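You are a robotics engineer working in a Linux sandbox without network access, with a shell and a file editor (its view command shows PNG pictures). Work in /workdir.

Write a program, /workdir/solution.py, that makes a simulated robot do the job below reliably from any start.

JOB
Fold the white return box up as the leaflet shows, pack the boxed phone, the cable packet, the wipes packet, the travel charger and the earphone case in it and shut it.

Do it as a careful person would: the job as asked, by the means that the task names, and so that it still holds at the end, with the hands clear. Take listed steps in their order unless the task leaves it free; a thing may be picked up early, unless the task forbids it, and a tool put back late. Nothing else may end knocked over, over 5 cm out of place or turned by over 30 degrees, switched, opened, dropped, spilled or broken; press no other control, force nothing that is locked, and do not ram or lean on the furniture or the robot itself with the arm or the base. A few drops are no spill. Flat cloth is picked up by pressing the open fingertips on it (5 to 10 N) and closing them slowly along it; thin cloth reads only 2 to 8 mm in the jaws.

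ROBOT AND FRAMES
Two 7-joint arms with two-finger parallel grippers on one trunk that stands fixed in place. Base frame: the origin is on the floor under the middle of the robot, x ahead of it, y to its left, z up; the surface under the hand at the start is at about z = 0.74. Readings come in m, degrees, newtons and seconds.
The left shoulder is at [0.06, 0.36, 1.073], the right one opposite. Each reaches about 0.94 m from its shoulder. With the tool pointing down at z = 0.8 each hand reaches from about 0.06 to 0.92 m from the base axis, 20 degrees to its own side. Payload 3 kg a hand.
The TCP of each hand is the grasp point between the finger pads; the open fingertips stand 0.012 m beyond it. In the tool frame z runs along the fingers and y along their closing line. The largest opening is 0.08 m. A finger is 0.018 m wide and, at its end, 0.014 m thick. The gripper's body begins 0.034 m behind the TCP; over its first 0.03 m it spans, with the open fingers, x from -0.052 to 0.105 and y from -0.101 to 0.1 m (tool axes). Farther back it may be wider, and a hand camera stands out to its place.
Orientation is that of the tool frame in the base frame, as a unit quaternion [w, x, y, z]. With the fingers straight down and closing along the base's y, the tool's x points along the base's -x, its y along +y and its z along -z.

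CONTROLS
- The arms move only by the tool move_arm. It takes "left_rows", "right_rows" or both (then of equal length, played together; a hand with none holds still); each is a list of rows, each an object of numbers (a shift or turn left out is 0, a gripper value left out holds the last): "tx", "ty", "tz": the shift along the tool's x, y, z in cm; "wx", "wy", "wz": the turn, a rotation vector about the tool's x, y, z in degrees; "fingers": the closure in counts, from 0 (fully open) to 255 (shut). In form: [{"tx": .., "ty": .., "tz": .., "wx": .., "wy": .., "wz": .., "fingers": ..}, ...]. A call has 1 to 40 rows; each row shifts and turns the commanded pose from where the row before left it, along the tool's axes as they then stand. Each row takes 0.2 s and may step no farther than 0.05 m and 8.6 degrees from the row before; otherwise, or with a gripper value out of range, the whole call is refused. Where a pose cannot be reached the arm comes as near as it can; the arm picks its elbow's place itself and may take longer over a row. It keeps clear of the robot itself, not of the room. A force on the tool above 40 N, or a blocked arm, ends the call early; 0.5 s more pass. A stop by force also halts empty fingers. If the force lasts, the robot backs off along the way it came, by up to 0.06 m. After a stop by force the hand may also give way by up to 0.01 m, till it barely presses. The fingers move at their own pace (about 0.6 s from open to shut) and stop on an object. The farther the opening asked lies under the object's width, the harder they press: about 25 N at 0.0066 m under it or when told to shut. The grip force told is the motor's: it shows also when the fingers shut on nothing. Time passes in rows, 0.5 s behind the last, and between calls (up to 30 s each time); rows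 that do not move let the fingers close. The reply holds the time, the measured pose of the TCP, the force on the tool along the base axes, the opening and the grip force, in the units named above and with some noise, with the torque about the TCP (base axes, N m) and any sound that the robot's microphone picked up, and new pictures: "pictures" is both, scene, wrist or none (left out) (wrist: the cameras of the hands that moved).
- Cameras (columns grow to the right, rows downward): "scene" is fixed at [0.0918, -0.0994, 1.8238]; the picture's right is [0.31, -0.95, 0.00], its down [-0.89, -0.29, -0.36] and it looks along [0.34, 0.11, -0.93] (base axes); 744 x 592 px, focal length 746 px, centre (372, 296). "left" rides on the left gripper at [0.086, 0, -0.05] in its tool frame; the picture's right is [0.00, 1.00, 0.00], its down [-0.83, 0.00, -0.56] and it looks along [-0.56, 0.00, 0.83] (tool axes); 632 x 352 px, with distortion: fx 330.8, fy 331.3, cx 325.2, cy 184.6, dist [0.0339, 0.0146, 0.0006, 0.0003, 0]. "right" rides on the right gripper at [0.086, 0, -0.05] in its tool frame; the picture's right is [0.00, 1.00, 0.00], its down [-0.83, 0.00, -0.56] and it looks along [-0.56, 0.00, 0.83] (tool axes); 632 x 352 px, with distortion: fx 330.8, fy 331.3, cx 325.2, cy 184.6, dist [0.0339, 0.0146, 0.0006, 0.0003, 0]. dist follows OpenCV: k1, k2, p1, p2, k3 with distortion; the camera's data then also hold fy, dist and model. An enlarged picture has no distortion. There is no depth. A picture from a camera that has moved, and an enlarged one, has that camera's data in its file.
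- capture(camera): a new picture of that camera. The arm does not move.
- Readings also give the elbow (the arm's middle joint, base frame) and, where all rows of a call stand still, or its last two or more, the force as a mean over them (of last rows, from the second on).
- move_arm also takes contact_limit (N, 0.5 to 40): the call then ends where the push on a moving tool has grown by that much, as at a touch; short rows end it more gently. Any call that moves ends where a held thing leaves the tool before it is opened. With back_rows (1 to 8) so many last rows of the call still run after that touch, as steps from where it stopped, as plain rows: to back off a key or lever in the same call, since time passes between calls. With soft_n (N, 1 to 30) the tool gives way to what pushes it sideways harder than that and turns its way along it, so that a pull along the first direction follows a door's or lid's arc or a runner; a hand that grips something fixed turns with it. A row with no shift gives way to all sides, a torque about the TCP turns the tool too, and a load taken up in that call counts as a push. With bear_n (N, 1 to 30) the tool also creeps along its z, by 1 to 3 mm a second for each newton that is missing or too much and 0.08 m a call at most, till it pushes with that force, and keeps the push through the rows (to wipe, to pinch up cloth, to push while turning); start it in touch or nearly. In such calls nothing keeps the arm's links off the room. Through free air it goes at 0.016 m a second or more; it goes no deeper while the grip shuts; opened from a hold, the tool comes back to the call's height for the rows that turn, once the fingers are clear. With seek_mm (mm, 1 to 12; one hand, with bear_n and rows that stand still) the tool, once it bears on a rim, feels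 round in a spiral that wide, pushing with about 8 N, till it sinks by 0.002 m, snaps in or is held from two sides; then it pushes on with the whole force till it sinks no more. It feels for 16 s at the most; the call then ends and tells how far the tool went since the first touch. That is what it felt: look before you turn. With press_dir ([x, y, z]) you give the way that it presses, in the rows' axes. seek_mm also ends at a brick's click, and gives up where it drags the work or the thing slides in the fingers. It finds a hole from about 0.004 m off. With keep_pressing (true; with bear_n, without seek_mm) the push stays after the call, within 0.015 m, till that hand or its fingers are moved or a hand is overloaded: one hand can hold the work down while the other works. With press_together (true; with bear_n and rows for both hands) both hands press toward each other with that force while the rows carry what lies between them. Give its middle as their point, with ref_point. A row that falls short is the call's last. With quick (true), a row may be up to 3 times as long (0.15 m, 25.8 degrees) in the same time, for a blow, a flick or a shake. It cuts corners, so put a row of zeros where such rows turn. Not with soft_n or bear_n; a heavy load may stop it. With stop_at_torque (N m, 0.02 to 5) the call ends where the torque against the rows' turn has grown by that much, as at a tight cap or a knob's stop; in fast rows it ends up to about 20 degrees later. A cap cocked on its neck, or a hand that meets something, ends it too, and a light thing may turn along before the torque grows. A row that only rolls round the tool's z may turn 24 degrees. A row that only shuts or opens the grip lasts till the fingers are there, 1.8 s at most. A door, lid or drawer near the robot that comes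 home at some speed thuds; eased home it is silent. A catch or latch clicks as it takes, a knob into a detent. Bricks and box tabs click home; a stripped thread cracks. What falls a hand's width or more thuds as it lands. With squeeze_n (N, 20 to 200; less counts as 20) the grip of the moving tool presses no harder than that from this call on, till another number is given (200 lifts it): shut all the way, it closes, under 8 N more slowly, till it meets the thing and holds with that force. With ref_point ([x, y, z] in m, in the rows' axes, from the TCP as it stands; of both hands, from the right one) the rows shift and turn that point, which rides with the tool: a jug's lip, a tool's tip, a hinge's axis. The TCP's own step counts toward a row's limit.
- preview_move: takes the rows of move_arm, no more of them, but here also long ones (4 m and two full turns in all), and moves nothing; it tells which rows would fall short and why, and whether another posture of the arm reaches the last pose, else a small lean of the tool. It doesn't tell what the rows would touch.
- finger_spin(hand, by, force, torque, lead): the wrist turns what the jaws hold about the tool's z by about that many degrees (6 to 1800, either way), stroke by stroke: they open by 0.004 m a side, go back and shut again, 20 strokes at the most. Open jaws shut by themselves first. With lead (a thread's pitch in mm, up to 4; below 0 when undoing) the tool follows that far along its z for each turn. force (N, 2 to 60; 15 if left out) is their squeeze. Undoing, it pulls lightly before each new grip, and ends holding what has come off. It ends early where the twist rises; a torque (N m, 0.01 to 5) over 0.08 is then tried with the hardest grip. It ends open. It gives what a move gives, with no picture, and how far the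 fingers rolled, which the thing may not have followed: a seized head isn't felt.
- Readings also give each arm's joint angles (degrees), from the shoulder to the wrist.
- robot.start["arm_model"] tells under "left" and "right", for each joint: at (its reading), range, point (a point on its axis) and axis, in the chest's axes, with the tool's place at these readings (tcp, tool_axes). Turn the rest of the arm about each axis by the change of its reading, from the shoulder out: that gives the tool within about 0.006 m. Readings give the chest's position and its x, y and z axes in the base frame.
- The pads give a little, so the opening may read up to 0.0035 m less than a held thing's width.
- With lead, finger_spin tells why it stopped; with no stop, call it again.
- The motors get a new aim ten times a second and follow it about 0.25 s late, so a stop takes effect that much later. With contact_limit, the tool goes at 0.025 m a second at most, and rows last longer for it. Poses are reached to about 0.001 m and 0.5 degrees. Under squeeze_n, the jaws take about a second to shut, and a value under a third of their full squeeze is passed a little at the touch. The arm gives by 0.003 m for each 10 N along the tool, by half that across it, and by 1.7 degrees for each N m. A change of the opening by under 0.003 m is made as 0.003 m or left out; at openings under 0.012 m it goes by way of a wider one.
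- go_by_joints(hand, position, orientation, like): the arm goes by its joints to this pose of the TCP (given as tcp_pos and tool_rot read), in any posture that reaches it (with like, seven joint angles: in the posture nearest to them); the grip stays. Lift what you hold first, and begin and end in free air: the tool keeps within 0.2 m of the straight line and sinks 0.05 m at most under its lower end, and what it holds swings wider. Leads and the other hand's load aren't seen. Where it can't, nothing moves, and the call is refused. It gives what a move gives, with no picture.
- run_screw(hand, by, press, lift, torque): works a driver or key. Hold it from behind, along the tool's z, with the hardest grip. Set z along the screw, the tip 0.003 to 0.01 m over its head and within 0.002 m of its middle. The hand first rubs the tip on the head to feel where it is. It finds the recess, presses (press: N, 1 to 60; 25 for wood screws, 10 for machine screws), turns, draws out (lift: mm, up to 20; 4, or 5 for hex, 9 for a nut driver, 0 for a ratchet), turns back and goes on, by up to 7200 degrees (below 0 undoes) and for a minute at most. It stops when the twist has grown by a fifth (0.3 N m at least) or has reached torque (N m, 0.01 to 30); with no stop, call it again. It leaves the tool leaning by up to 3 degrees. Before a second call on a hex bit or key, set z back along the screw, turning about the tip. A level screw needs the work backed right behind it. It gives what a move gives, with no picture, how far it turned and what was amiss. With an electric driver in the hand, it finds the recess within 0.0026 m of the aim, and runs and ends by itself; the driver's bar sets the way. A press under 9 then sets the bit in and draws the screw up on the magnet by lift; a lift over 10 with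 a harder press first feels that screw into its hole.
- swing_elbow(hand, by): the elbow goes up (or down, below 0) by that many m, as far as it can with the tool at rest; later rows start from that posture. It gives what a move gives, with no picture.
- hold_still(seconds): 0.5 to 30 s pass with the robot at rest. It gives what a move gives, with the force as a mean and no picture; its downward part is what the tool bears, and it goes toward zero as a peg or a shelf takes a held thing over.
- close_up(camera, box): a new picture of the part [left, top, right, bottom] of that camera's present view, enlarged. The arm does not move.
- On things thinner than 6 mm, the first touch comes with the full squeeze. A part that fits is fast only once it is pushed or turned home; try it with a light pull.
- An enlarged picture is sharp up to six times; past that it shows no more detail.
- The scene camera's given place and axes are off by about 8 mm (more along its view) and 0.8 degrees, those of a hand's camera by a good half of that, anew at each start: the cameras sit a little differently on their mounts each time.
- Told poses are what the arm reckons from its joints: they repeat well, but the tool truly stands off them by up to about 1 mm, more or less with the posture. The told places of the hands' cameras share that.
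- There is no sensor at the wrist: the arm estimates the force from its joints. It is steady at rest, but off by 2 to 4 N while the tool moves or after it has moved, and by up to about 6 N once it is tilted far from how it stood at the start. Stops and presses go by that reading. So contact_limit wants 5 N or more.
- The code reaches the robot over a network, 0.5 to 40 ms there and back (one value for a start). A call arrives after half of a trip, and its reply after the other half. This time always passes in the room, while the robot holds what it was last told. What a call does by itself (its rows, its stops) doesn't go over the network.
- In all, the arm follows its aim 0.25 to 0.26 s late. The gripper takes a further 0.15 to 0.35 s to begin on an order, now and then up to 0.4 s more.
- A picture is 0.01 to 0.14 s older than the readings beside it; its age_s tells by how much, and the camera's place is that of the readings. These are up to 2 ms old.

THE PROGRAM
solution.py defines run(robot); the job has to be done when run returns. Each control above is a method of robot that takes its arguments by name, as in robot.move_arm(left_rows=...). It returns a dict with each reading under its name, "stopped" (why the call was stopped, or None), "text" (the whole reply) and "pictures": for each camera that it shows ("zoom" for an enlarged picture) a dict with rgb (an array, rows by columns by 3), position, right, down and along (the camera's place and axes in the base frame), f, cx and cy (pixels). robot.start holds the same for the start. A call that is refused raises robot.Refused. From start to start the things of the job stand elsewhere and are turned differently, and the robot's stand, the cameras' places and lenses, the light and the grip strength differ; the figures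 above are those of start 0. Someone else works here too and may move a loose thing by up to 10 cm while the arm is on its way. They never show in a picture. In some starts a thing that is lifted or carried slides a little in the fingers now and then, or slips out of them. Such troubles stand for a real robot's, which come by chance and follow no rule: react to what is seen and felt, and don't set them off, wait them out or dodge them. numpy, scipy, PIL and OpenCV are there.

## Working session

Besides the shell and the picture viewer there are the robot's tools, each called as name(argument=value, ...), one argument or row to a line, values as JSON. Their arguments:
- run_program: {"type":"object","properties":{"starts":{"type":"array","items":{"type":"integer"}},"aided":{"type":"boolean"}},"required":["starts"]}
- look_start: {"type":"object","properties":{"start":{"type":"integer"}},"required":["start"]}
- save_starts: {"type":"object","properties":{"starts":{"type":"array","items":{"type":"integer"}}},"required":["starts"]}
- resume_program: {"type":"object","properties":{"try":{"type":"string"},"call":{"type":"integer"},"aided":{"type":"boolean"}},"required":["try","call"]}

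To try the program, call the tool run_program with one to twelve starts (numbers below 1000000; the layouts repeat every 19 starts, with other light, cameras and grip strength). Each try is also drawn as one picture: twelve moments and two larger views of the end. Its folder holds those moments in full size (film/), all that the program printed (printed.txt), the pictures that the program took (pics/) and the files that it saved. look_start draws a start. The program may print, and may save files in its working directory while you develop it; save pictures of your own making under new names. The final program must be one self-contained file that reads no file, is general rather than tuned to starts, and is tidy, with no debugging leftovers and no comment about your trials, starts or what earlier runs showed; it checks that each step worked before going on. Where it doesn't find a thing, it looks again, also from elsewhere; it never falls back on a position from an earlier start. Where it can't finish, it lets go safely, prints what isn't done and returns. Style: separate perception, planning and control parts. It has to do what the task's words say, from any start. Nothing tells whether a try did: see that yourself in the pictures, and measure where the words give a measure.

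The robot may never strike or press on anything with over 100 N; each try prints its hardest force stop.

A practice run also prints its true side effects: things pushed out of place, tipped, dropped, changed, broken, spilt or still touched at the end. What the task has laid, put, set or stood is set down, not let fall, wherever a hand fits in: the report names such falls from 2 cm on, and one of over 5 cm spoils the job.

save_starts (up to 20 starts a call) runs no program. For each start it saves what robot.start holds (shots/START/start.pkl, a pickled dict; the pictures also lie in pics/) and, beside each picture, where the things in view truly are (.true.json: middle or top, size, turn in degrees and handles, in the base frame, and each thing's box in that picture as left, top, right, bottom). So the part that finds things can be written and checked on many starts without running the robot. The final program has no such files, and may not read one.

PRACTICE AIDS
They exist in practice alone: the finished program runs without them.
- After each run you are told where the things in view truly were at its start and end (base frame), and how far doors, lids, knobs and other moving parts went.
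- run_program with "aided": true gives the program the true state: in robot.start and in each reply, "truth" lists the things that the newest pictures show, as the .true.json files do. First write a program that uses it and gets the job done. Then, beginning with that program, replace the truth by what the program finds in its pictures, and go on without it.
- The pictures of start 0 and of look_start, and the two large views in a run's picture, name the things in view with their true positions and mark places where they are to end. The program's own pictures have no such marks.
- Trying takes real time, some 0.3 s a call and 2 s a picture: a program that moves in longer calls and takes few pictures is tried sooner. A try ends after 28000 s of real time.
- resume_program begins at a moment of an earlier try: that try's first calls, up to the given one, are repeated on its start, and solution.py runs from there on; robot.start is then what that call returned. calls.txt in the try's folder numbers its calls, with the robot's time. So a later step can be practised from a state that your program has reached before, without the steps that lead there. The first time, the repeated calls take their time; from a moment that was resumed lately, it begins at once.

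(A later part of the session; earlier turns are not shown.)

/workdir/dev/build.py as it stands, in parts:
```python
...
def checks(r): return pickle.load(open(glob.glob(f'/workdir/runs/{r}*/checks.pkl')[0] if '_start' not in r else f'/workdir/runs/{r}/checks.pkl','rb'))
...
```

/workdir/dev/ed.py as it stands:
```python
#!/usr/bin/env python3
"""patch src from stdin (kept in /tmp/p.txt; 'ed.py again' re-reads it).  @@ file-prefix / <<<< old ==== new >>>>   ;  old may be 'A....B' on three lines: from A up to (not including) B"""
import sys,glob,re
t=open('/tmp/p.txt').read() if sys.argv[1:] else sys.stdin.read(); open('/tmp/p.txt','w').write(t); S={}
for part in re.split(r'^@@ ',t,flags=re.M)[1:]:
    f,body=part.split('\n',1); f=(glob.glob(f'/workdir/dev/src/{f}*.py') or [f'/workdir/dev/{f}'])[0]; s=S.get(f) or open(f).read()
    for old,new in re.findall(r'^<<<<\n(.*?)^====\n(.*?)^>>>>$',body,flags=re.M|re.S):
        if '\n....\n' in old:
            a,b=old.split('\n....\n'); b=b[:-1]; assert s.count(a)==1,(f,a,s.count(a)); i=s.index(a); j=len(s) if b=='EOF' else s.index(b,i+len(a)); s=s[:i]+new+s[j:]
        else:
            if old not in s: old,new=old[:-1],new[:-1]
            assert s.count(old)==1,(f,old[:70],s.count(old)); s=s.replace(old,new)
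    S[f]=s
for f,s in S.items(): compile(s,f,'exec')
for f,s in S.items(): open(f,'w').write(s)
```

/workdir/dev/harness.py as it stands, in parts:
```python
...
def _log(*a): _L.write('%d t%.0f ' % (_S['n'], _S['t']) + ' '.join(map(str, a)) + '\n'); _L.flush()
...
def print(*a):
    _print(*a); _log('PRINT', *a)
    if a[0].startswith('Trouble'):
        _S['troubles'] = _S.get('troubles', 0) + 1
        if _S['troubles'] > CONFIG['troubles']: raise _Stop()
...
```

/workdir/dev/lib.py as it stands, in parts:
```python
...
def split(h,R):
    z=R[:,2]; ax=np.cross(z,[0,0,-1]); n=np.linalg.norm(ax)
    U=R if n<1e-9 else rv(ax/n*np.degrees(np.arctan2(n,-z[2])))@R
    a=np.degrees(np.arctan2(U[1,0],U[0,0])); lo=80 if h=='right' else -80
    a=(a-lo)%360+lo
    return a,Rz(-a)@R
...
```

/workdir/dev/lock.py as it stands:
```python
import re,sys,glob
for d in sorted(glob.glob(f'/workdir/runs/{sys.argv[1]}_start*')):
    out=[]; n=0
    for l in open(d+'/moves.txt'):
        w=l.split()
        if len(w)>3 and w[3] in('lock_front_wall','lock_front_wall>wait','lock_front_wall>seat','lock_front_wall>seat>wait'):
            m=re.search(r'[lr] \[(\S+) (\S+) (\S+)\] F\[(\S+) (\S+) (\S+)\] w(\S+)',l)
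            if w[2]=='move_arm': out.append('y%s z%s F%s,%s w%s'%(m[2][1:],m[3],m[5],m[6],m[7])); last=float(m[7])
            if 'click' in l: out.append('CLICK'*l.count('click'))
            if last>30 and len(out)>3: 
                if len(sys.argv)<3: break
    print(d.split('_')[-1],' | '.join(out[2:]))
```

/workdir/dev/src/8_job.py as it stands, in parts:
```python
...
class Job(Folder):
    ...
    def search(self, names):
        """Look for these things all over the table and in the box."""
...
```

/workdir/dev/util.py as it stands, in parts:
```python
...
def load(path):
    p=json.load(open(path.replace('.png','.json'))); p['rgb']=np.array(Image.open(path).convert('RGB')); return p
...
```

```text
truly, at the end (base frame, m): white return box middle [0.52, 0.034, 0.741], turned 180.0 degrees; boxed phone middle [0.654, 0.306, 0.748], turned 0.0 degrees; white return box inside top [0.52, 0.033, 0.743], turned 180.0 degrees; cable packet middle [0.617, 0.43, 0.75], turned 65.0 degrees; wipes packet middle [0.829, -0.428, 0.749], turned 16.0 degrees; travel charger middle [0.55, -0.402, 0.751], turned 107.0 degrees; earphone case middle [0.468, -0.418, 0.751], turned -103.0 degrees; white return box lid flap middle [0.52, -0.264, 0.802], turned to 19.8 degrees (shut 90.0, open 0.0); white return box right lid wing middle [0.403, -0.176, 0.767], turned to 0.3 degrees (shut 90.0, open 0.0); white return box lid middle [0.52, -0.173, 0.765], turned to 16.6 degrees (shut 90.0, open 0.0); white return box wall top middle [0.52, 0.113, 0.795], turned to 86.7 degrees (shut 90.0, open 0.0); white return box front wall middle [0.52, 0.116, 0.768], turned to 89.5 degrees (shut 90.0, open 0.0); white return box inner wall middle [0.52, 0.109, 0.769], turned to 92.5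 degrees (shut 90.0, open 0.0)
truly, parts that move: white return box left front ear turns from 90 (shut) to 0 (open) degrees: -0 at the start, -27.8 to 156.5 on the way, 89.6 at the end; white return box lid flap turns from 90 (shut) to 0 (open) degrees: 0 at the start, 0 to 19.9 on the way, 19.8 at the end; white return box lid turns from 90 (shut) to 0 (open) degrees: 0 at the start, -0.2 to 16.6 on the way, 16.6 at the end; white return box right lid wing turns from 90 (shut) to 0 (open) degrees: 0 at the start, 0 to 0.3 on the way, 0.3 at the end; white return box wall top turns from 90 (shut) to 0 (open) degrees: -0 at the start, -0 to 86.9 on the way, 86.7 at the end; white return box left side turns from 90 (shut) to 0 (open) degrees: 0 at the start, 0 to 148.3 on the way, 90.3 at the end; white return box inner wall turns from 90 (shut) to 0 (open) degrees: -0 at the start, -0 to 123.8 on the way, 92.5 at the end; white return box front wall turns from 90 (shut) to 0 (open) degrees: -0 at the start, -0 to 90.6 on the way, 89.5 at the end
Stopped: no success in folding the back. Not done: raise the back wall and the lid; fold the lid's wings and flap; pack the wipes packet; pack the earphone case; pack the travel charger; pack the cable packet; pack the boxed phone; shut the box.

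start 18: the program ran to its end; ended at 818 s after 584 calls; force stops 4, the hardest at 40 N; side effects: boxed phone was let fall 4 cm into its place; picture: runs/054_start18/film.png
truly, at the start (base frame, m): white return box middle [0.611, -0.036, 0.741], turned 168.0 degrees; boxed phone middle [0.649, 0.28, 0.748], turned -143.0 degrees; white return box inside top [0.61, -0.038, 0.743], turned 168.0 degrees; cable packet middle [0.853, 0.173, 0.75], turned -115.0 degrees; wipes packet middle [0.746, -0.388, 0.749], turned 170.0 degrees; travel charger middle [0.847, -0.157, 0.751], turned -59.0 degrees; earphone case middle [0.581, -0.445, 0.751], turned 91.0 degrees; white return box right front ear middle [0.508, 0.096, 0.741], turned to -0.0 degrees (shut 90.0, open 0.0); white return box wall top middle [0.639, 0.099, 0.741], turned to -0.0 degrees (shut 90.0, open 0.0); white return box inner wall middle [0.645, 0.128, 0.741], turned to -0.0 degrees (shut 90.0, open 0.0); white return box front wall middle [0.633, 0.07, 0.741], turned to -0.0 degrees (shut 90.0, open 0.0); white return box right side middle [0.485, -0.009, 0.741], turned to 0.0 degrees (shut 90.0, open 0.0); white return box right lid wing middle [0.451, -0.221, 0.741], turned to 0.0 degrees (shut 90.0, open 0.0); white return box lid middle [0.566, -0.243, 0.741], turned to -0.0 degrees (shut 90.0, open 0.0); white return box lid flap middle [0.546, -0.339, 0.741], turned to 0.0 degrees (shut 90.0, open 0.0); white return box back wall middle [0.588, -0.142, 0.741], turned to -0.0 degrees (shut 90.0, open 0.0)
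truly, at the end (base frame, m): white return box middle [0.617, 0.033, 0.741], turned 179.0 degrees; boxed phone middle [0.638, -0.01, 0.751], turned -2.0 degrees; white return box inside top [0.617, 0.032, 0.743], turned 179.0 degrees; cable packet middle [0.568, 0.06, 0.753], turned -1.0 degrees; wipes packet middle [0.639, 0.068, 0.752], turned -91.0 degrees; travel charger middle [0.546, 0.013, 0.754], turned 89.0 degrees; earphone case middle [0.686, 0.046, 0.754], turned -91.0 degrees; white return box left back ear middle [0.688, -0.046, 0.769], turned to 90.8 degrees (shut 90.0, open 0.0); white return box back wall middle [0.614, -0.073, 0.752], turned to 23.5 degrees (shut 90.0, open 0.0); white return box left side middle [0.719, 0.031, 0.768], turned to 89.0 degrees (shut 90.0, open 0.0); white return box right back ear middle [0.543, -0.043, 0.768], turned to 90.0 degrees (shut 90.0, open 0.0); white return box wall top middle [0.618, 0.112, 0.795], turned to 85.9 degrees (shut 90.0, open 0.0); white return box inner wall middle [0.618, 0.108, 0.769], turned to 93.3 degrees (shut 90.0, open 0.0); white return box front wall middle [0.618, 0.115, 0.768], turned to 89.5 degrees (shut 90.0, open 0.0); white return box right side middle [0.515, 0.035, 0.768], turned to 89.2 degrees (shut 90.0, open 0.0); white return box lid middle [0.613, -0.162, 0.802], turned to 7.8 degrees (shut 90.0, open 0.0)
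truly, parts that move: white return box right front ear turns from 90 (shut) to 0 (open) degrees: -0 at the start, -15.4 to 156.6 on the way, 89.6 at the end; white return box wall top turns from 90 (shut) to 0 (open) degrees: -0 at the start, -0 to 86.2 on the way, 85.9 at the end; white return box inner wall turns from 90 (shut) to 0 (open) degrees: -0 at the start, -0 to 124.6 on the way, 93.3 at the end; white return box front wall turns from 90 (shut) to 0 (open) degrees: -0 at the start, -0.1 to 90.5 on the way, 89.5 at the end; white return box right side turns from 90 (shut) to 0 (open) degrees: 0 at the start, 0 to 151.3 on the way, 89.2 at the end; white return box right lid wing turns from 90 (shut) to 0 (open) degrees: 0 at the start, 0 to 150 on the way, 88.1 at the end; white return box lid turns from 90 (shut) to 0 (open) degrees: -0 at the start, -0.1 to 27.6 on the way, 7.8 at the end; white return box lid flap turns from 90 (shut) to 0 (open) degrees: 0 at the start, 0 to 104.6 on the way, 60.1 at the end
Trouble folding the side: the left hand stopped: stopped in row 3 (right hand): the force on the tool passed its limit at 40 N (the readings are from after the stop); the commanded pose is now the measured one.
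Trouble folding the side: the left hand stopped: stopped in row 4 (right hand): the force on the tool passed its limit at 40 N (the readings are from after the stop); the commanded pose is now the measured one.
Trouble folding the side: the left hand stopped: stopped in row 4 (right hand): the force on the tool passed its limit at 40 N (the readings are from after the stop); the commanded pose is now the measured one.
Trouble folding the side: the left hand stopped: stopped in row 6 (right hand): the force on the tool passed its limit at 40 N (the readings are from after the stop); the commanded pose is now the measured one.
Trouble packing the boxed phone: the left hand stopped: stopped in row 24 (left hand): the held thing left the tool; the commanded pose is now the measured one.
```

```bash
cd /workdir/dev
cat lg.sh mv.sh; for s in 1 17; do grep -n "raise the back" -A22 ../runs/054_start$s/log.txt | cut -c1-170; done
```

```text
#!/bin/bash
# lg.sh RUN [grep-pattern]
cd /workdir/runs; sed 's/stopped in row/row/; s/(the readings.*//; s/; the commanded.*//; s/the force on the tool passed its limit at//; s/ cpu [0-3]$//' $1/log.txt | grep -v PRINT | grep -E "${2:-.}" | cut -c1-${3:-170}
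#!/bin/bash
# mv.sh RUN FROM TO [q]
cd /workdir/runs; awk -v a=$2 -v b=$3 '$1>=a && $1<=b' $1/moves.txt | grep -v capture | sed -E 's/ (move_arm|hold_still|go_by_joints) ([a-z_<>]*>)?/ /; s/stopped in row/row/; s/\(the readings.*//; s/; the commanded.*//; s/the force on the tool passed its limit at//; s/ +$//' | if [ -z "$4" ]; then sed 's/ q\[[^]]*\]//g'; else cat; fi
188:304 t437 == raise the back wall and the lid
189-309 t442 sight notice wipes packet None true in box [-219.0 508.1 9.0] 78.8
190-309 t442 sight notice earphone case None true in box [-294.3 448.7 11.0] 63.8
191-309 t442 sight notice travel charger None true in box [51.4 617.3 11.0] 72.8
192-309 t442 sight notice cable packet None true in box [66.0 -289.2 10.0] 31.8
193-309 t442 sight notice boxed phone None true in box [-80.6 -270.1 8.0] -1.2
194-311 t444 sight notice wipes packet None true in box [-219.7 507.8 9.0] 78.9
195-311 t444 sight notice earphone case None true in box [-294.9 448.3 11.0] 63.9
196-311 t444 sight notice travel charger None true in box [50.6 617.4 11.0] 72.9
197-311 t444 sight notice cable packet None true in box [66.5 -289.1 10.0] 31.9
198-311 t444 sight notice boxed phone None true in box [-80.2 -270.2 8.0] -1.1
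199-317 t450 sight notice wipes packet None true in box [-219.7 507.8 9.0] 78.9
200-317 t450 sight notice earphone case None true in box [-294.9 448.3 11.0] 63.9
201-317 t450 sight notice travel charger None true in box [50.5 617.5 11.0] 72.9
202-317 t450 sight notice cable packet None true in box [66.7 -289.0 10.0] 31.9
203-317 t450 sight notice boxed phone None true in box [-80.0 -270.1 8.0] -1.1
204-329 t469 look lift moved 0 err[0.4 1.5] 0.0 *flap 19/19 cpu 0
205-329 t469 sight notice wipes packet None true in box [-220.2 507.6 9.0] 79.0
206-329 t469 sight notice earphone case None true in box [-295.3 448.0 11.0] 64.0
207-329 t469 sight notice travel charger None true in box [49.9 617.7 11.0] 73.0
208-329 t469 sight notice cable packet None true in box [67.3 -288.8 10.0] 32.0
209-329 t469 sight notice boxed phone None true in box [-79.4 -270.1 8.0] -1.0
210-334 t475 sight notice wipes packet None true in box [-219.2 508.5 9.0] 78.8
--
255:402 t595 PRINT Stopped: no success in folding the back. Not done: raise the back wall and the lid; fold the lid's wings and flap; pack the wipes packet; pack the earp
256-409 t605 end cpu 26 side+ 89 side- 89 front 90 top 87 inner 92 back -1 lid 16 flap 20 wing+ 0 wing- 0 ear++ 91 ear+- 90 ear-+ 90 ear-- 90
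186:336 t466 == raise the back wall and the lid
187-341 t471 sight notice wipes packet None true in box [-310.4 461.6 9.0] 15.9
188-341 t471 sight notice earphone case None true in box [50.6 451.2 11.0] 76.9
189-341 t471 sight notice travel charger None true in box [-31.4 435.2 11.0] -73.1
190-341 t471 sight notice cable packet None true in box [-99.4 -396.7 10.0] 64.9
191-341 t471 sight notice boxed phone None true in box [-136.2 -272.6 8.0] -0.1
192-343 t473 sight notice wipes packet None true in box [-310.2 462.0 9.0] 15.9
193-343 t473 sight notice earphone case None true in box [50.8 451.2 11.0] 76.9
194-343 t473 sight notice travel charger None true in box [-31.2 435.4 11.0] -73.1
195-343 t473 sight notice cable packet None true in box [-100.1 -396.5 10.0] 64.9
196-343 t473 sight notice boxed phone None true in box [-136.8 -272.4 8.0] -0.1
197-349 t479 sight notice wipes packet None true in box [-310.1 462.0 9.0] 15.9
198-349 t479 sight notice earphone case None true in box [50.8 451.2 11.0] 76.9
199-349 t479 sight notice travel charger None true in box [-31.2 435.4 11.0] -73.1
200-349 t479 sight notice cable packet None true in box [-100.1 -396.4 10.0] 64.9
201-349 t479 sight notice boxed phone None true in box [-136.8 -272.4 8.0] -0.1
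202-361 t498 look lift moved 0 err[0.9 0.7] 0.1 *flap 20/19 cpu 0
203-361 t498 sight notice wipes packet None true in box [-310.0 461.8 9.0] 15.9
204-361 t498 sight notice earphone case None true in box [50.9 451.2 11.0] 76.9
205-361 t498 sight notice travel charger None true in box [-31.1 435.3 11.0] -73.1
206-361 t498 sight notice cable packet None true in box [-99.5 -396.6 10.0] 64.9
207-361 t498 sight notice boxed phone None true in box [-136.3 -272.5 8.0] -0.1
208-366 t503 sight notice wipes packet None true in box [-309.2 461.8 9.0] 15.8
--
253:435 t625 PRINT Stopped: no success in folding the back. Not done: raise the back wall and the lid; fold the lid's wings and flap; pack the wipes packet; pack the earp
254-442 t636 end cpu 25 side+ 89 side- 90 front 90 top 87 inner 92 back 1 lid 17 flap 20 wing+ 0 wing- 0 ear++ 91 ear+- 90 ear-+ 91 ear-- 90
```

```bash
cd /workdir/dev; python3 ed.py <<'END'
@@ harness.py
<<<<
        if '>sight' in w or (s and s.whole > .9 and np.abs(e[0]).max() > .006):
====
        if '>sight>' in w or (s and s.whole > .9 and np.abs(e[0]).max() > .006):
>>>>
<<<<
_log('sight', w.split('>')[-2], name,
====
_log('sight', w.replace('>sight_nearby', '').split('>')[-2], name,
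>>>>
END
sed -i 's/| grep -v PRINT |/| grep -v PRINT | grep -v "sight notice" |/' lg.sh; for s in 1 17 3; do ./lg.sh 054_start$s . 150 | sed -n '/raise the back/,/wings/p' | head -9; done; ./mv.sh 054_start17 362 384 | grep -v swing | cut -c1-150
```

```text
304 t437 == raise the back wall and the lid
329 t469 look lift moved 0 err[0.4 1.5] 0.0 *flap 19/19
354 t504 look raise_lid moved 0 err[1.6 0.5] 0.3 *back 5/-1 *lid 6/14
366 t527 look raise_lid moved 1 err[1.1 -0.3] 0.3 *back 6/-1 *lid 6/15
378 t551 look raise_lid moved 1 err[1.6 0.0] 0.3 *back 7/-1 *lid 4/15
390 t573 look raise_lid moved 0 err[1.9 0.1] 0.5 *back 6/-1 *lid 7/16
402 t595 look raise_lid moved 1 err[1.2 -0.1] 0.4 *back 6/-1 *lid 6/16
409 t605 end cpu 26 side+ 89 side- 89 front 90 top 87 inner 92 back -1 lid 16 flap 20 wing+ 0 wing- 0 ear++ 91 ear+- 90 ear-+ 90 ear-- 90
336 t466 == raise the back wall and the lid
361 t498 look lift moved 0 err[0.9 0.7] 0.1 *flap 20/19
387 t535 look raise_lid moved 0 err[2.1 -0.2] 0.1 *back 4/1 *lid 11/14
399 t557 look raise_lid moved 0 err[2.0 -0.2] 0.2 *back 4/1 *lid 12/15
411 t580 look raise_lid moved 0 err[2.2 -0.2] 0.2 *back 4/1 *lid 12/16
423 t602 look raise_lid moved 0 err[2.2 -0.3] 0.2 *back 3/1 *lid 13/16
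435 t625 look raise_lid moved 0 err[2.2 -0.2] 0.2 *back 4/1 *lid 12/16
442 t636 end cpu 25 side+ 89 side- 90 front 90 top 87 inner 92 back 1 lid 17 flap 20 wing+ 0 wing- 0 ear++ 91 ear+- 90 ear-+ 91 ear-- 90
344 t481 == raise the back wall and the lid
368 t512 look lift moved 0 err[0.3 0.1] 0.0 *flap 20/20
393 t546 look raise_lid moved 2 err[0.2 1.3] 0.1 *back 23/-0 *lid 8/9
393 t546 == fold the lid's wings and flap
362 t499.9 rise l [-0.5 141.2 109.3] F[0 -0 -1] w79.6
370 t507.6 press l [-0.3 -80.0 112.9] F[0 0 0] w79.6
371 t509.5 press l [-0.1 -80.1 76.1] F[-0 -0 2] w79.6
372 t510.2 press l [-0.3 -79.8 72.1] F[1 -1 1] w79.6
373 t511.2 press l [-0.6 -80.1 71.2] F[4 -1 17] w79.0
374 t512.1 press l [-0.6 -80.2 71.1] F[3 -1 25] w79.0
376 t513.2 rise r [1.0 181.5 188.7] F[-1 -1 -1] w79.6
380 t523.5 raise_lid r [-0.1 80.1 239.6] F[-2 -1 -0] w59.6
381 t525.1 wait l [-1.0 -79.8 71.1] F[1 -1 24] w79.2 | r [-0.1 80.0 239.5] F[-2 -1 -0] w59.6
382 t527.9 raise_lid r [-0.5 296.8 223.3] F[-0 1 -1] w59.6
```

```bash
cd /workdir/dev; cat pv.py | head -20; grep -E "^(37[5-9]|38[0-9]) " ../runs/054_start17/moves.txt | cut -c1-60; ls ../runs/054_start17/film; python3 pv.py 054_start17 2 0.9 375 387 f9 f10
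```

```text
#!/usr/bin/env python3
# pv.py RUN cols scale CALL... (call numbers of captures; fN = film frame) -> pics/s.png
import sys; sys.path.insert(0,'/workdir/dev')
from util import *
run,cols,sc=sys.argv[1],int(sys.argv[2]),float(sys.argv[3]); ims=[]
for a in sys.argv[4:]:
    r=run
    if ':' in a: r,a=a.split(':')
    f=sorted(glob.glob(rundir(r)+'/film/*.png'))[int(a[1:])] if a[0]=='f' else picmap(r)[int(a)]
    im=np.array(Image.open(f).convert('RGB')); k=sc*632/im.shape[1]; im=cv2.resize(im,None,fx=k,fy=k,interpolation=cv2.INTER_AREA)
    cv2.putText(im,a,(3,14),0,0.5,(255,255,0),1); ims.append(im)
sheet(ims,cols,'/workdir/pics/s.png')
375 t512.1 capture raise_lid>hold>look>view>picture   
376 t513.2 move_arm raise_lid>approach>travel>rise r [1.0 18
377 t514.3 move_arm raise_lid>approach>travel>swing r [0.4 1
378 t516.4 go_by_joints raise_lid>approach>travel>swing r [-
379 t517.7 go_by_joints raise_lid>approach>travel>swing r [-
380 t523.5 move_arm raise_lid r [-0.1 80.1 239.6] F[-2 -1 -0
381 t525.1 hold_still raise_lid>wait l [-1.0 -79.8 71.1] F[1
382 t527.9 move_arm raise_lid r [-0.5 296.8 223.3] F[-0 1 -1
383 t529.1 move_arm raise_lid>watch>visit>travel>swing r [-0
384 t530.9 go_by_joints raise_lid>watch>visit>travel>swing r
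385 t532.8 go_by_joints raise_lid>watch>visit>travel>swing r
386 t535.2 go_by_joints raise_lid>watch>visit>travel>swing r
387 t535.2 capture raise_lid>look>view>picture   
388 t537.1 move_arm raise_lid>approach>travel>swing r [39.7 
389 t538.9 go_by_joints raise_lid>approach>travel>swing r [2
00_0s.png
01_23s.png
02_59s.png
03_82s.png
04_117s.png
05_150s.png
06_210s.png
07_269s.png
08_375s.png
09_462s.png
10_600s.png
11_636s.png
```

View /workdir/pics/s.png

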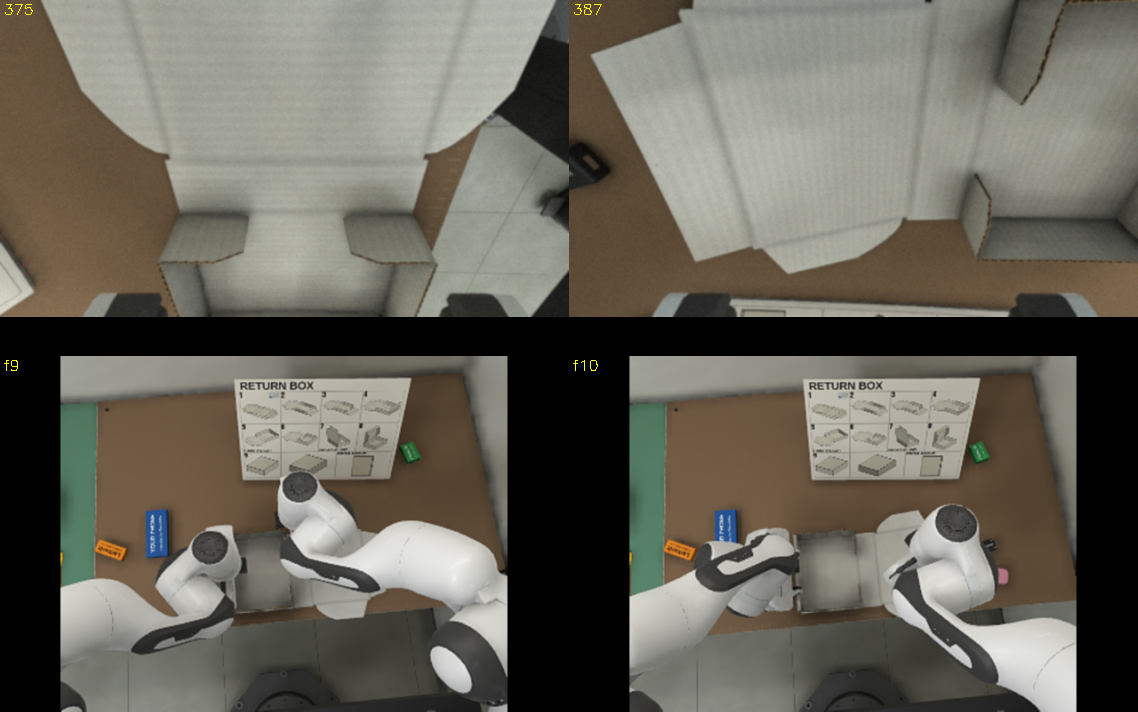

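```bash
cd /workdir/runs; ls 053_start17; f=$(ls 053_start17/*.py 2>/dev/null | head -1); [ -n "$f" ] && grep -A16 "^def stand_path" $f; cd ../dev; ./lg.sh 053_start17 "raise_lid|flap" | head -4; n=$(grep "raise_lid r" ../runs/053_start17/moves.txt | head -1 | cut -d' ' -f1); ./mv.sh 053_start17 $((n-8)) $((n+2)) q | cut -c1-150; ./mv.sh 054_start17 377 380 q; ./mv.sh 054_start1 344 349 q; for s in 0 3 5 6 7 18; do ./lg.sh 054_start$s "raise_lid"; done
```

```text
calls.txt
checks.pkl
film
film.png
log.txt
looks.pkl
moves.txt
pics
printed.txt
solution.py
def stand_path(box, top):
    """Get the fingers' side under the lid's far end and swing it up about the back hinge, to this angle."""
    root = lid_point(box.fold('back'), box.fold('lid'), LID)
    slope = box.fold('back') + box.fold('lid') + box.fold('flap')
    end = (root if slope > 60 else root + 0.0445 * way(slope)) - BACK_HINGE
    radius, first = np.linalg.norm(end), np.degrees(np.arctan2(end[2], end[1]))

    def arc(angle, inward=0.0):
        lean = 18 - 6 * ramp(angle, 30, 70)
        point = BACK_HINGE + (radius - inward) * way(angle)
        below = min(0.022, point[2] - 0.009)
        return touching(point - below * way(90 - lean), tool(Y, Y, lean), (-HALF_FINGER, 0), 0.06)

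    start = arc(first).shifted(Y * 0.018)
    rise = [arc(angle, 4 * MM * (1 - ramp(angle, 20, 50))) for angle in np.linspace(first + 3, top, 16)]
    return [start.at_height(start.position[2] + 0.08), start, arc(first), arc(first, 4 * MM)] + rise

302 t429 look lift moved 0 err[1.1 0.6] -0.1 *flap 20/20
327 t463 look raise_lid moved 0 err[0.9 -0.4] -0.1 *back 21/-1 *lid 10/10
327 t463 == fold the lid's wings and flap
385 t560 look bend moved 0 err[0.9 -2.2] -0.2 *flap 60/60
312 t440.4 press l [-0.4 -79.9 76.1] F[2 2 1] w79.4 q[-5 26 30 133 63 23 -128]
313 t441.1 press l [-0.1 -79.9 71.9] F[3 2 1] w79.4 q[-5 26 30 133 63 22 -128]
314 t442.1 press l [-0.5 -79.8 71.3] F[7 2 17] w79.2 q[-5 27 30 133 63 22 -129]
315 t443.0 press l [-0.6 -80.0 71.2] F[5 2 26] w79.2 q[-5 27 30 133 63 22 -129]
317 t444.1 rise r [1.0 200.2 189.4] F[1 0 -1] w80.0 q[-11 5 34 136 -5 39 -64]
318 t445.2 swing r [1.3 200.1 189.6] F[1 1 -1] w60.1 q[-11 5 34 136 -5 39 -64]
319 t447.1 swing r [-0.0 358.5 189.7] F[-0 -1 1] w60.1 q[-24 -1 25 143 29 41 -112]
320 t452.2 raise_lid r [0.7 79.9 239.3] F[-1 2 0] w59.8 q[-8 8 40 128 8 40 -63]
321 t453.7 wait l [-1.0 -80.4 71.1] F[5 1 25] w79.2 q[-5 27 30 133 63 22 -129] | r [0.8 80.3 239.2] F[-0 2 -0] w59.8 q[-8 7 40 128 8 40 -64]
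322 t456.6 raise_lid r [0.2 297.3 222.7] F[-0 -1 1] w60.1 q[-19 -5 28 142 21 42 -96]
377 t514.3 swing r [0.4 181.8 189.1] F[-1 -1 -0] w59.6 q[-9 6 34 136 -5 39 -61]
378 t516.4 swing r [-6.0 272.6 187.2] F[-1 -2 -0] w59.6 q[-17 3 30 139 12 40 -87]
379 t517.7 swing r [-0.4 358.1 188.2] F[-0 0 0] w59.6 q[-24 -1 24 143 29 41 -112]
380 t523.5 raise_lid r [-0.1 80.1 239.6] F[-2 -1 -0] w59.6 q[-8 7 41 128 9 40 -64]
344 t485.6 rise r [1.2 180.9 188.2] F[-1 -1 -1] w80.1 q[-9 12 33 129 -10 41 -61]
345 t486.7 swing r [0.7 181.3 188.5] F[-2 -1 -0] w60.0 q[-10 12 33 129 -10 41 -61]
346 t488.5 swing r [-0.4 358.8 188.6] F[-2 -0 0] w60.0 q[-30 6 30 135 23 42 -109]
347 t493.7 raise_lid r [0.1 79.6 238.7] F[-1 1 0] w60.0 q[-5 12 36 122 5 42 -64]
348 t495.2 wait l [-0.6 -79.5 71.3] F[4 1 24] w79.2 q[-7 30 31 129 57 22 -124] | r [0.0 79.8 238.9] F[-1 1 1] w60.0 q[-5 12 36 122 5 42 -65]
349 t497.3 raise_lid r [-0.1 297.4 222.4] F[-1 -1 1] w60.0 q[-20 2 28 135 17 43 -95]
418 t598 look raise_lid moved 0 err[-0.4 0.0] -0.2 *back 24/-0 *lid 9/9
393 t546 look raise_lid moved 2 err[0.2 1.3] 0.1 *back 23/-0 *lid 8/9
343 t493 look raise_lid moved 1 err[-0.2 0.9] -0.7 flap 17/22 *back 22/-0 *lid 9/9
385 t531 look raise_lid moved 0 err[0.6 0.3] -0.1 *back 22/-0 *lid 9/10
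409 t566 look raise_lid moved 0 err[1.0 0.6] -0.1 *back 22/-0 *lid 9/9
406 t543 look raise_lid moved 0 err[0.6 -0.9] -0.2 flap 17/22 *back 23/-0 *lid 10/9
```

```bash
cd /workdir/dev; for s in 0 1 3 6 7 18; do for n in $(./lg.sh 054_start$s "!.*40 N|!.*41 N" | cut -d' ' -f1); do p=$(awk -v n=$n '$1<n && /press [lr]/' ../runs/054_start$s/moves.txt | tail -1 | sed -E 's/.*press //; s/ w[0-9].*//'); echo "$s: $p || $(./mv.sh 054_start$s $((n-1)) $n | sed -E 's/ t[0-9.]+//; s/ w[0-9.]+//; s/action//' | tr '\n' '|' | cut -c1-170)"; done; done
```

```text
0: r [-0.3 -2.9 17.5] F[-0 2 21] || 130 lift l [-113.4 -65.2 14.3] F[-9 -0 2]|131 lift l [-108.4 -66.5 28.2] F[2 0 1] row 7 (right hand):  40 N|
0: r [-0.3 159.6 16.6] F[4 1 24] || 181 bend l [120.2 19.6 21.2] F[1 1 2]|182 bend l [28.6 20.6 41.3] F[5 0 6] row 12 (left hand):  41 N|
0: r [-0.6 159.4 16.6] F[4 2 23] || 210 fold_ears l [151.0 -133.9 29.8] F[1 1 1]|211 fold_ears l [88.7 -83.6 32.4] F[1 -1 1] row 15 (right hand):  40 N|
1: r [0.1 -2.8 17.4] F[1 -0 20] || 106 lift l [116.0 -64.6 14.3] F[9 -3 10]|107 lift l [113.4 -64.8 14.3] F[1 -1 -0] row 1 (left hand):  40 N|
3: r [-0.3 -2.3 17.4] F[2 1 20] || 112 lift l [113.7 -65.1 14.3] F[13 -3 9]|113 lift l [109.9 -65.9 27.6] F[2 2 1] row 7 (right hand):  40 N|
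3: r [0.0 159.6 16.6] F[3 1 23] || 187 fold_ears l [151.4 -135.4 29.8] F[1 2 -1]|188 fold_ears l [87.6 -79.8 31.8] F[2 1 0] row 16 (right hand):  40 N|
6: r [-0.6 -3.1 17.7] F[3 4 21] || 92 lift l [114.7 -64.6 13.7] F[12 -1 9]|93 lift l [112.2 -65.0 24.1] F[-2 -0 -1] row 6 (right hand):  40 N|
6: r [-0.0 -2.7 17.7] F[3 4 22] || 121 lift l [122.5 -65.0 14.3] F[1 0 3]|122 lift l [115.5 -65.1 13.9] F[-2 1 -1] row 4 (left hand):  40 N|
7: r [-0.5 -2.4 17.5] F[1 2 22] || 105 lift l [114.1 -64.9 13.8] F[15 -3 10]|106 lift l [110.3 -64.5 22.7] F[2 1 0] row 6 (right hand):  40 N|
7: r [-0.1 -2.6 17.6] F[-0 2 21] || 127 lift l [114.5 -64.6 14.0] F[17 -3 9]|128 lift l [111.3 -65.4 20.5] F[1 2 0] row 6 (right hand):  40 N|
18: r [-0.1 -2.9 16.9] F[3 2 26] || 94 lift l [114.5 -64.5 14.0] F[14 0 8]|95 lift l [111.9 -65.3 13.9] F[1 -1 4] row 3 (right hand):  40 N|
18: r [-0.2 -2.8 16.9] F[6 3 23] || 116 lift l [114.9 -64.0 13.8] F[12 -2 8]|117 lift l [113.6 -64.2 14.1] F[1 1 0] row 4 (right hand):  40 N|
18: r [-0.2 -3.2 17.0] F[4 3 22] || 138 lift l [114.6 -64.3 13.7] F[15 -0 10]|139 lift l [113.1 -64.7 15.1] F[2 1 -0] row 4 (right hand):  40 N|
18: r [-0.6 -2.3 16.9] F[5 2 24] || 169 lift l [-113.7 -65.3 14.2] F[-13 2 2]|170 lift l [-111.2 -66.1 24.9] F[-0 1 1] row 6 (right hand):  40 N|
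```

```bash
cd /workdir/dev; n=$(./lg.sh 054_start13 "left the tool" | head -1 | cut -d' ' -f1); ./mv.sh 054_start13 $((n-12)) $((n+3)) | sed -E 's/ \| r .*//' | cut -c1-120; python3 lock.py 054 2>&1 | cut -c1-220; echo; ./lg.sh 054_start12 | tail -8; ./mv.sh 054_start12 78 84 q | cut -c1-160
```

```text
212 t297.8 swing l [0.0 -129.6 159.5] F[-0 0 0] w0.0
213 t299.6 swing l [-2.1 -162.8 156.4] F[-1 0 0] w0.0
214 t301.3 swing l [-0.3 -194.8 151.9] F[1 0 -0] w0.0
215 t302.6 lock_front_wall l [-0.3 -195.1 61.5] F[-1 -0 0] w0.0
216 t309.6 lock_front_wall l [-0.3 -76.9 30.6] F[0 0 7] w10.6
217 t313.1 wait l [-0.4 -78.0 30.2] F[-1 0 4] w8.7
218 t315.1 lock_front_wall l [0.2 -77.1 29.1] F[-1 3 0] w15.0
219 t317.0 lock_front_wall l [-0.5 -77.8 25.2] F[0 1 8] w9.5
220 t318.3 lock_front_wall l [0.0 -76.9 28.2] F[-2 2 -1] w15.8
221 t320.2 lock_front_wall l [-0.5 -77.7 25.2] F[3 0 8] w9.5
222 t321.5 lock_front_wall l [-0.1 -77.3 28.0] F[-0 3 -1] w15.8
223 t323.3 lock_front_wall l [0.2 -78.3 25.3] F[0 -0 -1] w8.7 row 5 (left hand): the held thing left the tool
224 t324.2 let_go l [-1.1 -77.5 25.7] F[0 0 2] w20.8
225 t325.8 rise l [-1.4 -77.0 151.2] F[-0 -1 -1] w20.7
226 t326.5 let_go r [-0.2 160.1 17.2] F[-2 1 2] w80.0
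start0 y76.8 z29.3 F2,2 w15.2 | y78.6 z25.3 F-1,8 w10.4 | y76.8 z28.9 F2,-0 w16.0 | y79.2 z25.2 F-3,8 w9.2 | y77.1 z28.4 F3,-0 w15.6 | y79.5 z25.2 F0,8 w8.8 | y79.5 z25.1 F-3,25 w8.8 | y79.4 z24.8 F-5,29 w8.8 | y79.2 z22
start1 y77.0 z29.2 F2,2 w15.0 | y78.4 z25.6 F0,8 w9.7 | y78.3 z25.4 F-4,21 w9.7 | y78.3 z25.2 F-4,27 w9.7 | y78.5 z24.8 F-3,30 w9.9 | y78.4 z24.2 F-4,33 w10.0 | y78.7 z23.6 F-4,31 w10.2 | CLICKCLICK | y79.0 z23.8 F-0,-0 
start12 
start13 y77.1 z29.1 F3,0 w15.0 | y77.8 z25.2 F1,8 w9.5 | y76.9 z28.2 F2,-1 w15.8 | y77.7 z25.2 F0,8 w9.5 | y77.3 z28.0 F3,-1 w15.8 | y78.3 z25.3 F-0,-1 w8.7 | y194.3 z61.5 F-1,-0 w0.0 | y70.4 z65.4 F-1,2 w45.9
start17 y77.0 z29.4 F3,1 w15.3 | y78.8 z25.3 F-1,8 w9.5 | y76.5 z29.0 F4,-2 w16.2 | y79.2 z25.1 F-1,9 w9.0 | y76.6 z28.7 F4,-1 w15.5 | y78.3 z25.4 F0,8 w10.5 | y78.4 z25.1 F-0,21 w10.5 | y78.5 z24.9 F-3,27 w10.7 | y78.5 
start18 y76.3 z29.4 F3,1 w15.4 | y78.8 z25.3 F0,8 w9.7 | y79.0 z24.6 F-3,21 w9.7 | y79.0 z24.5 F-4,24 w9.7 | y78.7 z23.5 F-4,30 w10.3 | y78.9 z22.9 F-4,31 w10.4 | CLICKCLICK | y79.1 z22.8 F1,1 w39.5
start3 y76.4 z29.8 F4,2 w15.3 | y77.1 z25.5 F5,7 w9.5 | y77.3 z28.6 F5,-1 w15.0 | y77.0 z25.6 F6,7 w9.5 | y76.5 z28.3 F4,1 w15.0 | y77.4 z25.4 F5,8 w9.5 | y77.2 z25.1 F2,20 w9.5 | y77.3 z24.9 F1,26 w9.5 | y77.1 z23.8 F-0
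start5 y76.2 z29.7 F3,0 w14.8 | y78.8 z24.8 F0,7 w9.4 | y76.7 z28.7 F2,0 w15.6 | y79.1 z24.6 F-1,7 w9.4 | y76.9 z28.8 F3,-1 w15.6 | y78.5 z24.9 F1,7 w10.1 | y78.5 z24.6 F-2,20 w10.1 | y78.3 z24.2 F-2,25 w10.1 | y78.4 z23
start6 y77.4 z29.5 F2,1 w15.3 | y79.1 z24.8 F1,7 w9.0 | y77.1 z29.3 F3,-2 w15.5 | y78.4 z25.3 F3,4 w10.7 | y77.6 z28.7 F4,-3 w16.3 | y79.1 z24.9 F2,5 w9.1 | y79.1 z24.7 F-2,19 w9.1 | y79.1 z24.6 F-3,26 w9.1 | y79.2 z24.2
start7 y76.6 z29.9 F1,3 w15.4 | y79.4 z24.9 F-1,8 w9.5 | y77.3 z29.0 F3,-2 w13.6 | y79.6 z24.7 F-1,5 w9.5 | y77.5 z28.2 F3,-0 w15.7 | y79.7 z24.9 F-0,9 w9.1 | y79.7 z24.7 F-4,21 w9.1 | y79.8 z24.6 F-2,27 w9.1 | y79.8 z24

40 t44 == lay the flat box between the hands
48 t56 sight sight cable packet err[-1.3 0.0] -0.1 whole 1.00 true in box [7.3 -345.7 10.0] -0.3
52 t62 put cable packet left [0.63 0.17 -21.09] -> [0.66 0.28 -20.51] lean 0
58 t69 sight sight cable packet err[-1.0 0.0] 0.2 whole 1.00 true in box [21.1 -464.4 10.0] -0.3
66 t107 sight sight boxed phone err[1.6 -0.2] 0.6 whole 0.75 true in box [253.6 -315.8 8.0] -20.3
70 t112 put boxed phone right [0.39 0.22 139.59] -> [0.42 0.31 180.00] lean 0
76 t119 sight sight boxed phone err[2.1 0.3] 0.4 whole 0.47 true in box [259.1 -406.7 8.0] 20.7
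84 t127 end cpu 37 side+ 0 side- 0 front -0 top -0 inner -0 back -0 lid 0 flap 0 wing+ 0 wing- 0 ear++ 0 ear+- -0 ear-+ 0 ear-- -0
78 t121.5 let_go r [257.0 -407.4 104.8] F[1 0 0] w79.5 q[57 54 8 69 -8 57 65]
79 t122.8 let_go l [232.8 -436.7 410.2] F[0 0 -0] w79.5 q[4 -30 0 137 -0 73 5]
80 t123.6 let_go r [257.0 -407.4 104.8] F[0 1 0] w79.5 q[57 54 8 69 -8 57 65]
81 t124.9 let_go l [232.8 -436.7 410.2] F[0 0 -0] w79.5 q[4 -30 0 137 -0 73 5]
82 t125.6 let_go r [257.0 -407.4 104.8] F[0 0 0] w79.5 q[57 54 8 69 -8 57 65]
83 t126.4 let_go l [232.8 -436.7 410.2] F[0 0 -0] w79.5 q[4 -30 0 137 -0 73 5]
84 t127.1 let_go r [257.0 -407.4 104.8] F[1 0 0] w79.5 q[57 54 8 69 -8 57 65]
```

```bash
cd /workdir/dev; python3 - <<'END'
import pickle,glob
for s in (0,1,5,12,18):
    c=pickle.load(open(f'/workdir/runs/054_start{s}/checks.pkl','rb'))[-1]; r=c['room']; pickle.dump(r,open(f'/workdir/shots/room_{s}.pkl','wb')); print(s,[round(float(v),3) for v in (*r[:3],*r[3])])
END
python3 lock.py 054 | python3 -c "
import sys,re
for l in sys.stdin:
    p=l.split(' | '); out=[]
    for a in p:
        m=re.search(r'z([\d.]+) F(-?\d+),(-?\d+) w([\d.]+)',a)
        out.append('CLICK' if 'CLICK' in a else '' if not m else ('/' if float(m[4])>13 else m[4] if int(m[3])<15 else '(%s)'%m[4]))
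    o=[x for i,x in enumerate(out) if i==0 or x!=out[i-1]]
    print(l.split()[0],' '.join(o)[:200])"
./lg.sh 054_start0 | tail -5; ./mv.sh 054_start0 418 446 q | cut -c1-175 | grep -v " wait"| tail -19
```

```text
0 [0.286, -0.586, 0.522, 0.662, 0.046, 0.0]
1 [0.374, -0.682, 0.434, 0.786, -0.114, -10.0]
5 [0.434, -0.582, 0.526, 0.918, -0.062, 1.0]
12 [0.282, -0.734, 0.374, 0.742, -0.15, -8.0]
18 [0.43, -0.634, 0.474, 0.89, -0.13, 0.0]
start0 / 10.4 / 9.2 / 8.8 (8.8) (9.6) CLICK /
start1 / 9.7 (9.7) (9.9) (10.0) (10.2) CLICK /
start12 
start13 / 9.5 / 9.5 / 8.7 0.0 /
start17 / 9.5 / 9.0 / 10.5 (10.5) (10.7) (11.1) / 10.3 (10.5) / 9.5 (9.7) (10.1) CLICK /
start18 / 9.7 (9.7) (10.3) (10.4) CLICK /
start3 / 9.5 / 9.5 / 9.5 (9.5) (10.2) CLICK /
start5 / 9.4 / 9.4 / 10.1 (10.1) (10.5) / 9.7 / 10.1 (10.5) / 9.4 (9.4) (9.7) (10.1) CLICK /
start6 / 9.0 / 10.7 / 9.1 (9.1) (9.2) (9.4) (9.5) CLICK /
start7 / 9.5 / 9.5 / 9.1 (9.1) / 9.5 / 11.5 / 9.5 (9.8) (10.1) CLICK /
424 t604 look hold moved 2 err[-1.0 1.7] -0.2 *back 25/-0 *lid 9/9
426 t607 look hold moved 1 err[-1.2 0.7] -0.1 *back 24/24 *lid 9/9
435 t623 ! fold_lid_rims>lift row 3 (right hand): the arm was blocked (forearm on the other arm)
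437 t625 ! fold_lid_rims>lift>let_go>rise row 3 (left hand): the arm was blocked (hand on something outside)
446 t639 end cpu 69 side+ 89 side- 89 front 90 top 86 inner 93 back 23 lid 7 flap 21 wing+ 1 wing- 1 ear++ 90 ear+- 90 ear-+ 90 ear-- 90
427 t609.5 press l [0.4 147.7 104.0] F[2 -0 1] w79.6 q[8 36 40 127 -18 9 -34]
428 t613.3 press l [0.2 161.8 23.2] F[2 1 2] w79.6 q[19 46 29 120 -21 2 -32]
429 t614.0 press l [0.4 162.0 19.8] F[1 1 3] w79.2 q[19 47 29 120 -21 2 -32]
430 t615.0 press l [0.5 162.3 17.9] F[4 -2 15] w79.2 q[19 47 28 120 -21 2 -32]
431 t616.1 press l [0.5 162.2 17.7] F[6 -3 28] w79.2 q[19 47 28 120 -21 1 -32]
433 t618.2 swing r [70.1 247.8 156.1] F[1 -1 1] w80.0 q[-11 -22 44 168 30 31 -42]
434 t619.9 swing r [109.4 225.0 118.0] F[0 -0 0] w80.0 q[-9 -18 53 172 37 20 -82]
435 t623.0 lift r [108.9 225.7 39.5] F[1 0 0] w80.0 q[-41 -74 108 163 104 67 -114] row 3 (right hand): the arm was blocked (forearm on the other arm)
436 t623.8 let_go l [-1.4 161.1 18.1] F[2 -2 6] w79.2 q[19 47 29 120 -21 2 -32]
437 t625.0 rise l [-0.5 162.4 19.0] F[2 2 1] w79.6 q[18 48 29 119 -29 2 -26] row 3 (left hand): the arm was blocked (hand on something outside)
438 t625.7 let_go l [-1.0 162.0 19.4] F[1 -0 1] w79.6 q[17 48 30 119 -29 2 -26]
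439 t627.4 rise l [-1.7 161.6 198.4] F[1 1 1] w79.6 q[-8 31 58 125 -23 21 -27]
440 t628.9 let_go r [109.8 225.9 39.3] F[1 -1 0] w80.0 q[-40 -74 108 163 104 67 -114]
441 t630.4 rise r [111.4 226.9 199.6] F[1 -1 -0] w80.0 q[-29 -78 72 166 70 80 -106]
442 t632.2 swing l [-100.7 -110.0 254.4] F[1 0 0] w79.6 q[-5 1 33 131 -12 48 -11]
443 t633.8 swing l [-18.9 -306.2 410.2] F[0 1 -0] w79.6 q[4 -30 0 137 -0 73 4]
444 t635.4 swing r [110.7 182.2 311.9] F[1 -0 -0] w80.0 q[-19 -63 48 156 48 78 -70]
445 t637.0 swing r [61.4 233.3 397.5] F[1 0 1] w80.0 q[-7 -47 24 147 24 76 -33]
446 t638.6 swing r [-21.0 354.1 409.6] F[1 -1 0] w80.0 q[4 -30 0 137 0 74 4]
```

```bash
cd /workdir/dev
./lg.sh 054_start5 | sed -n '/pack the cable/,/pack the boxed/p' | cut -c1-130; grep -n "^def locate_box" -B2 -A48 src/3_see.py; cat t_show.py | head -20
```

```text
458 t667 == pack the cable packet
467 t680 sight sight cable packet err[0.7 0.2] -0.5 whole 1.00 true in box [273.8 387.5 10.0] 73.6
471 t686 put cable packet left [0.89 0.35 73.54] -> [0.66 0.39 90.00] lean 30
477 t694 sight sight cable packet err[0.9 0.0] 0.1 whole 1.00 true in box [48.1 423.1 10.0] 69.6
481 t698 sight sight cable packet err[1.0 0.3] -0.1 whole 1.00 true in box [48.1 423.1 10.0] 69.6
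485 t703 put cable packet left [0.66 0.39 69.93] -> [0.66 -0.06 0.41] lean 0
488 t708 look pack>move_thing>put NOT FOUND
499 t726 sight sight cable packet err[0.9 0.8] -0.5 whole 1.00 true in box [49.1 422.1 10.0] 69.6
503 t731 put cable packet left [0.66 0.39 69.49] -> [0.66 -0.06 0.41] lean 0
506 t736 look pack>move_thing>put NOT FOUND
517 t753 sight sight cable packet err[0.5 1.1] 0.3 whole 1.00 true in box [50.1 421.1 10.0] 68.6
521 t758 put cable packet left [0.66 0.39 69.29] -> [0.66 -0.06 0.41] lean 0
524 t763 look move_thing moved 12 err[0.7 1.4] -0.4 back 24/18
529 t770 sight sight cable packet err[0.2 0.0] 1.1 whole 1.00 true in box [48.4 -25.7 13.0] -0.6
529 t770 == pack the boxed phone
284-
285-
286:def locate_box(views, box, spans=None):
287-    """The box near where it was, or None. The folds in `spans` may lie anywhere between their two angles."""
288-    spans = spans or {}
289-    sure, loose = set(PANELS) - family(*spans), [name for name in box.folds if name not in (*spans, 'top')]
290-    chains = [('front', 'inner'), ('back', 'lid')]
291-    chains += [(name,) for name in PANELS if name not in sum(chains, ())]
292-    groups = [group for group in ([name for name in chain if name in spans] for chain in chains) if group]
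293-    for far in (False, True):
294-        guess = box
295-        if far:
296-            x, y, yaw = box.frame
297-            shifts = np.arange(-0.13, 0.13, 0.005)
298-            guess = search_box(views, box, x + shifts, y + shifts, yaw + np.arange(-45, 46, 2))
299-        anchor = None if far else box.frame
300-        guess = fit_box(views, guess, (8 * MM, 3 * MM), [name for name in loose if name in sure], sure, anchor=anchor)
301-        for i, names in enumerate(groups):
302-            panels = family(*names) - family(*sum(groups[i + 1:], []))
303-            guess = guess and scan_folds(views, guess, {name: spans[name] for name in names}, panels)
304-        if guess:
305-            guess = guess.folded({name: box.fold(name) for name in loose})
306-            guess = fit_box(views, guess, (3 * MM, 2 * MM), [*spans, *loose], anchor=anchor)
307-            found, due = support(views, guess)
308-            if found > max(25, 0.4 * due):
309-                return guess.folded({name: box.fold(name) for name in loose})
310-    return None
311-
312-
313-# ---- the table and the leaflet ----
314-
315-def find_room(views):
316-    step = 0.004
317-    grid = ground_grid(0.15, 1.1, -0.95, 0.8, step)
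318-    brown = np.any([view.at(view.brown * view.usable, view.project(grid)) for view in views], 0)
319-    brown = cv2.morphologyEx(brown.astype(np.uint8), cv2.MORPH_OPEN, np.ones((3, 3), np.uint8))
320-    _, labels, stats, _ = cv2.connectedComponentsWithStats(brown)
321-    brown = (brown > 0) & (stats[labels, cv2.CC_STAT_AREA] > 0.01 / step ** 2)
322-    if not brown.any():
323-        raise Failed('the table is not in sight')
324-    xs, ys = grid[:, 0, 0], grid[0, :, 1]
325-    rows, columns = brown[brown.any(1)], brown[:, brown.any(0)]
326-    near = np.percentile(xs[columns.argmax(0)], 20)
327-    right = np.percentile(ys[rows.argmax(1)], 30)
328-    left = np.percentile(ys[::-1][rows[:, ::-1].argmax(1)], 70)
329-    across = np.linspace(-0.2, 0.2, 21)
330-    paper = [(0.008, y, 0) for y in across]
331-    bare = [(-0.008, y, 0) for y in across] + [(0.004, k * y, 0) for k in (1, -1) for y in (0.22, 0.23, 0.24)]
332-    leaflet = best_frame(views, np.array(paper), np.array(bare), np.arange(near + 0.34, near + 0.65, step),
333-                         np.arange(-0.45, 0.35, step), np.arange(-16, 16.1, 1))
334-    return Room(near, right, left, leaflet)
#!/usr/bin/env python3
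"""t_show.py [true] RUN:N ... overlay of the fit (or the truth) -> pics/s.png"""
from t_look import *
ims=[]; a=sys.argv[1:]; true=a[0]=='true'; a=a[true:]
for x in a:
    run,n=x.split(':'); run=run.replace('_','_start'); rec=[r for r in looks(run) if r['n']==int(n)][0]; V=views_of(run,rec)
    b0,spans=guess_old(rec) if not isinstance(rec['ranges'],dict) else (Box(Frame(*rec['box'][0]),rec['box'][1]),rec['ranges'])
    b=locate_box(V,b0,spans) or b0
    if true:
        t=rec['truth']['white return box']; b=b.folded({n:tf(rec,n) for n in PN if tf(rec,n) is not None and not(n=='back' and b.fold('tip'))})
        if not b.fold('tip'): b=b.moved(Frame(*t['centre'][:2],t['yaw']))
    im=draw(V[-1],b); cv2.putText(im,x,(3,14),0,0.5,(255,255,0),1); ims.append(im)
util.sheet(ims,2,'/workdir/pics/s.png')
```

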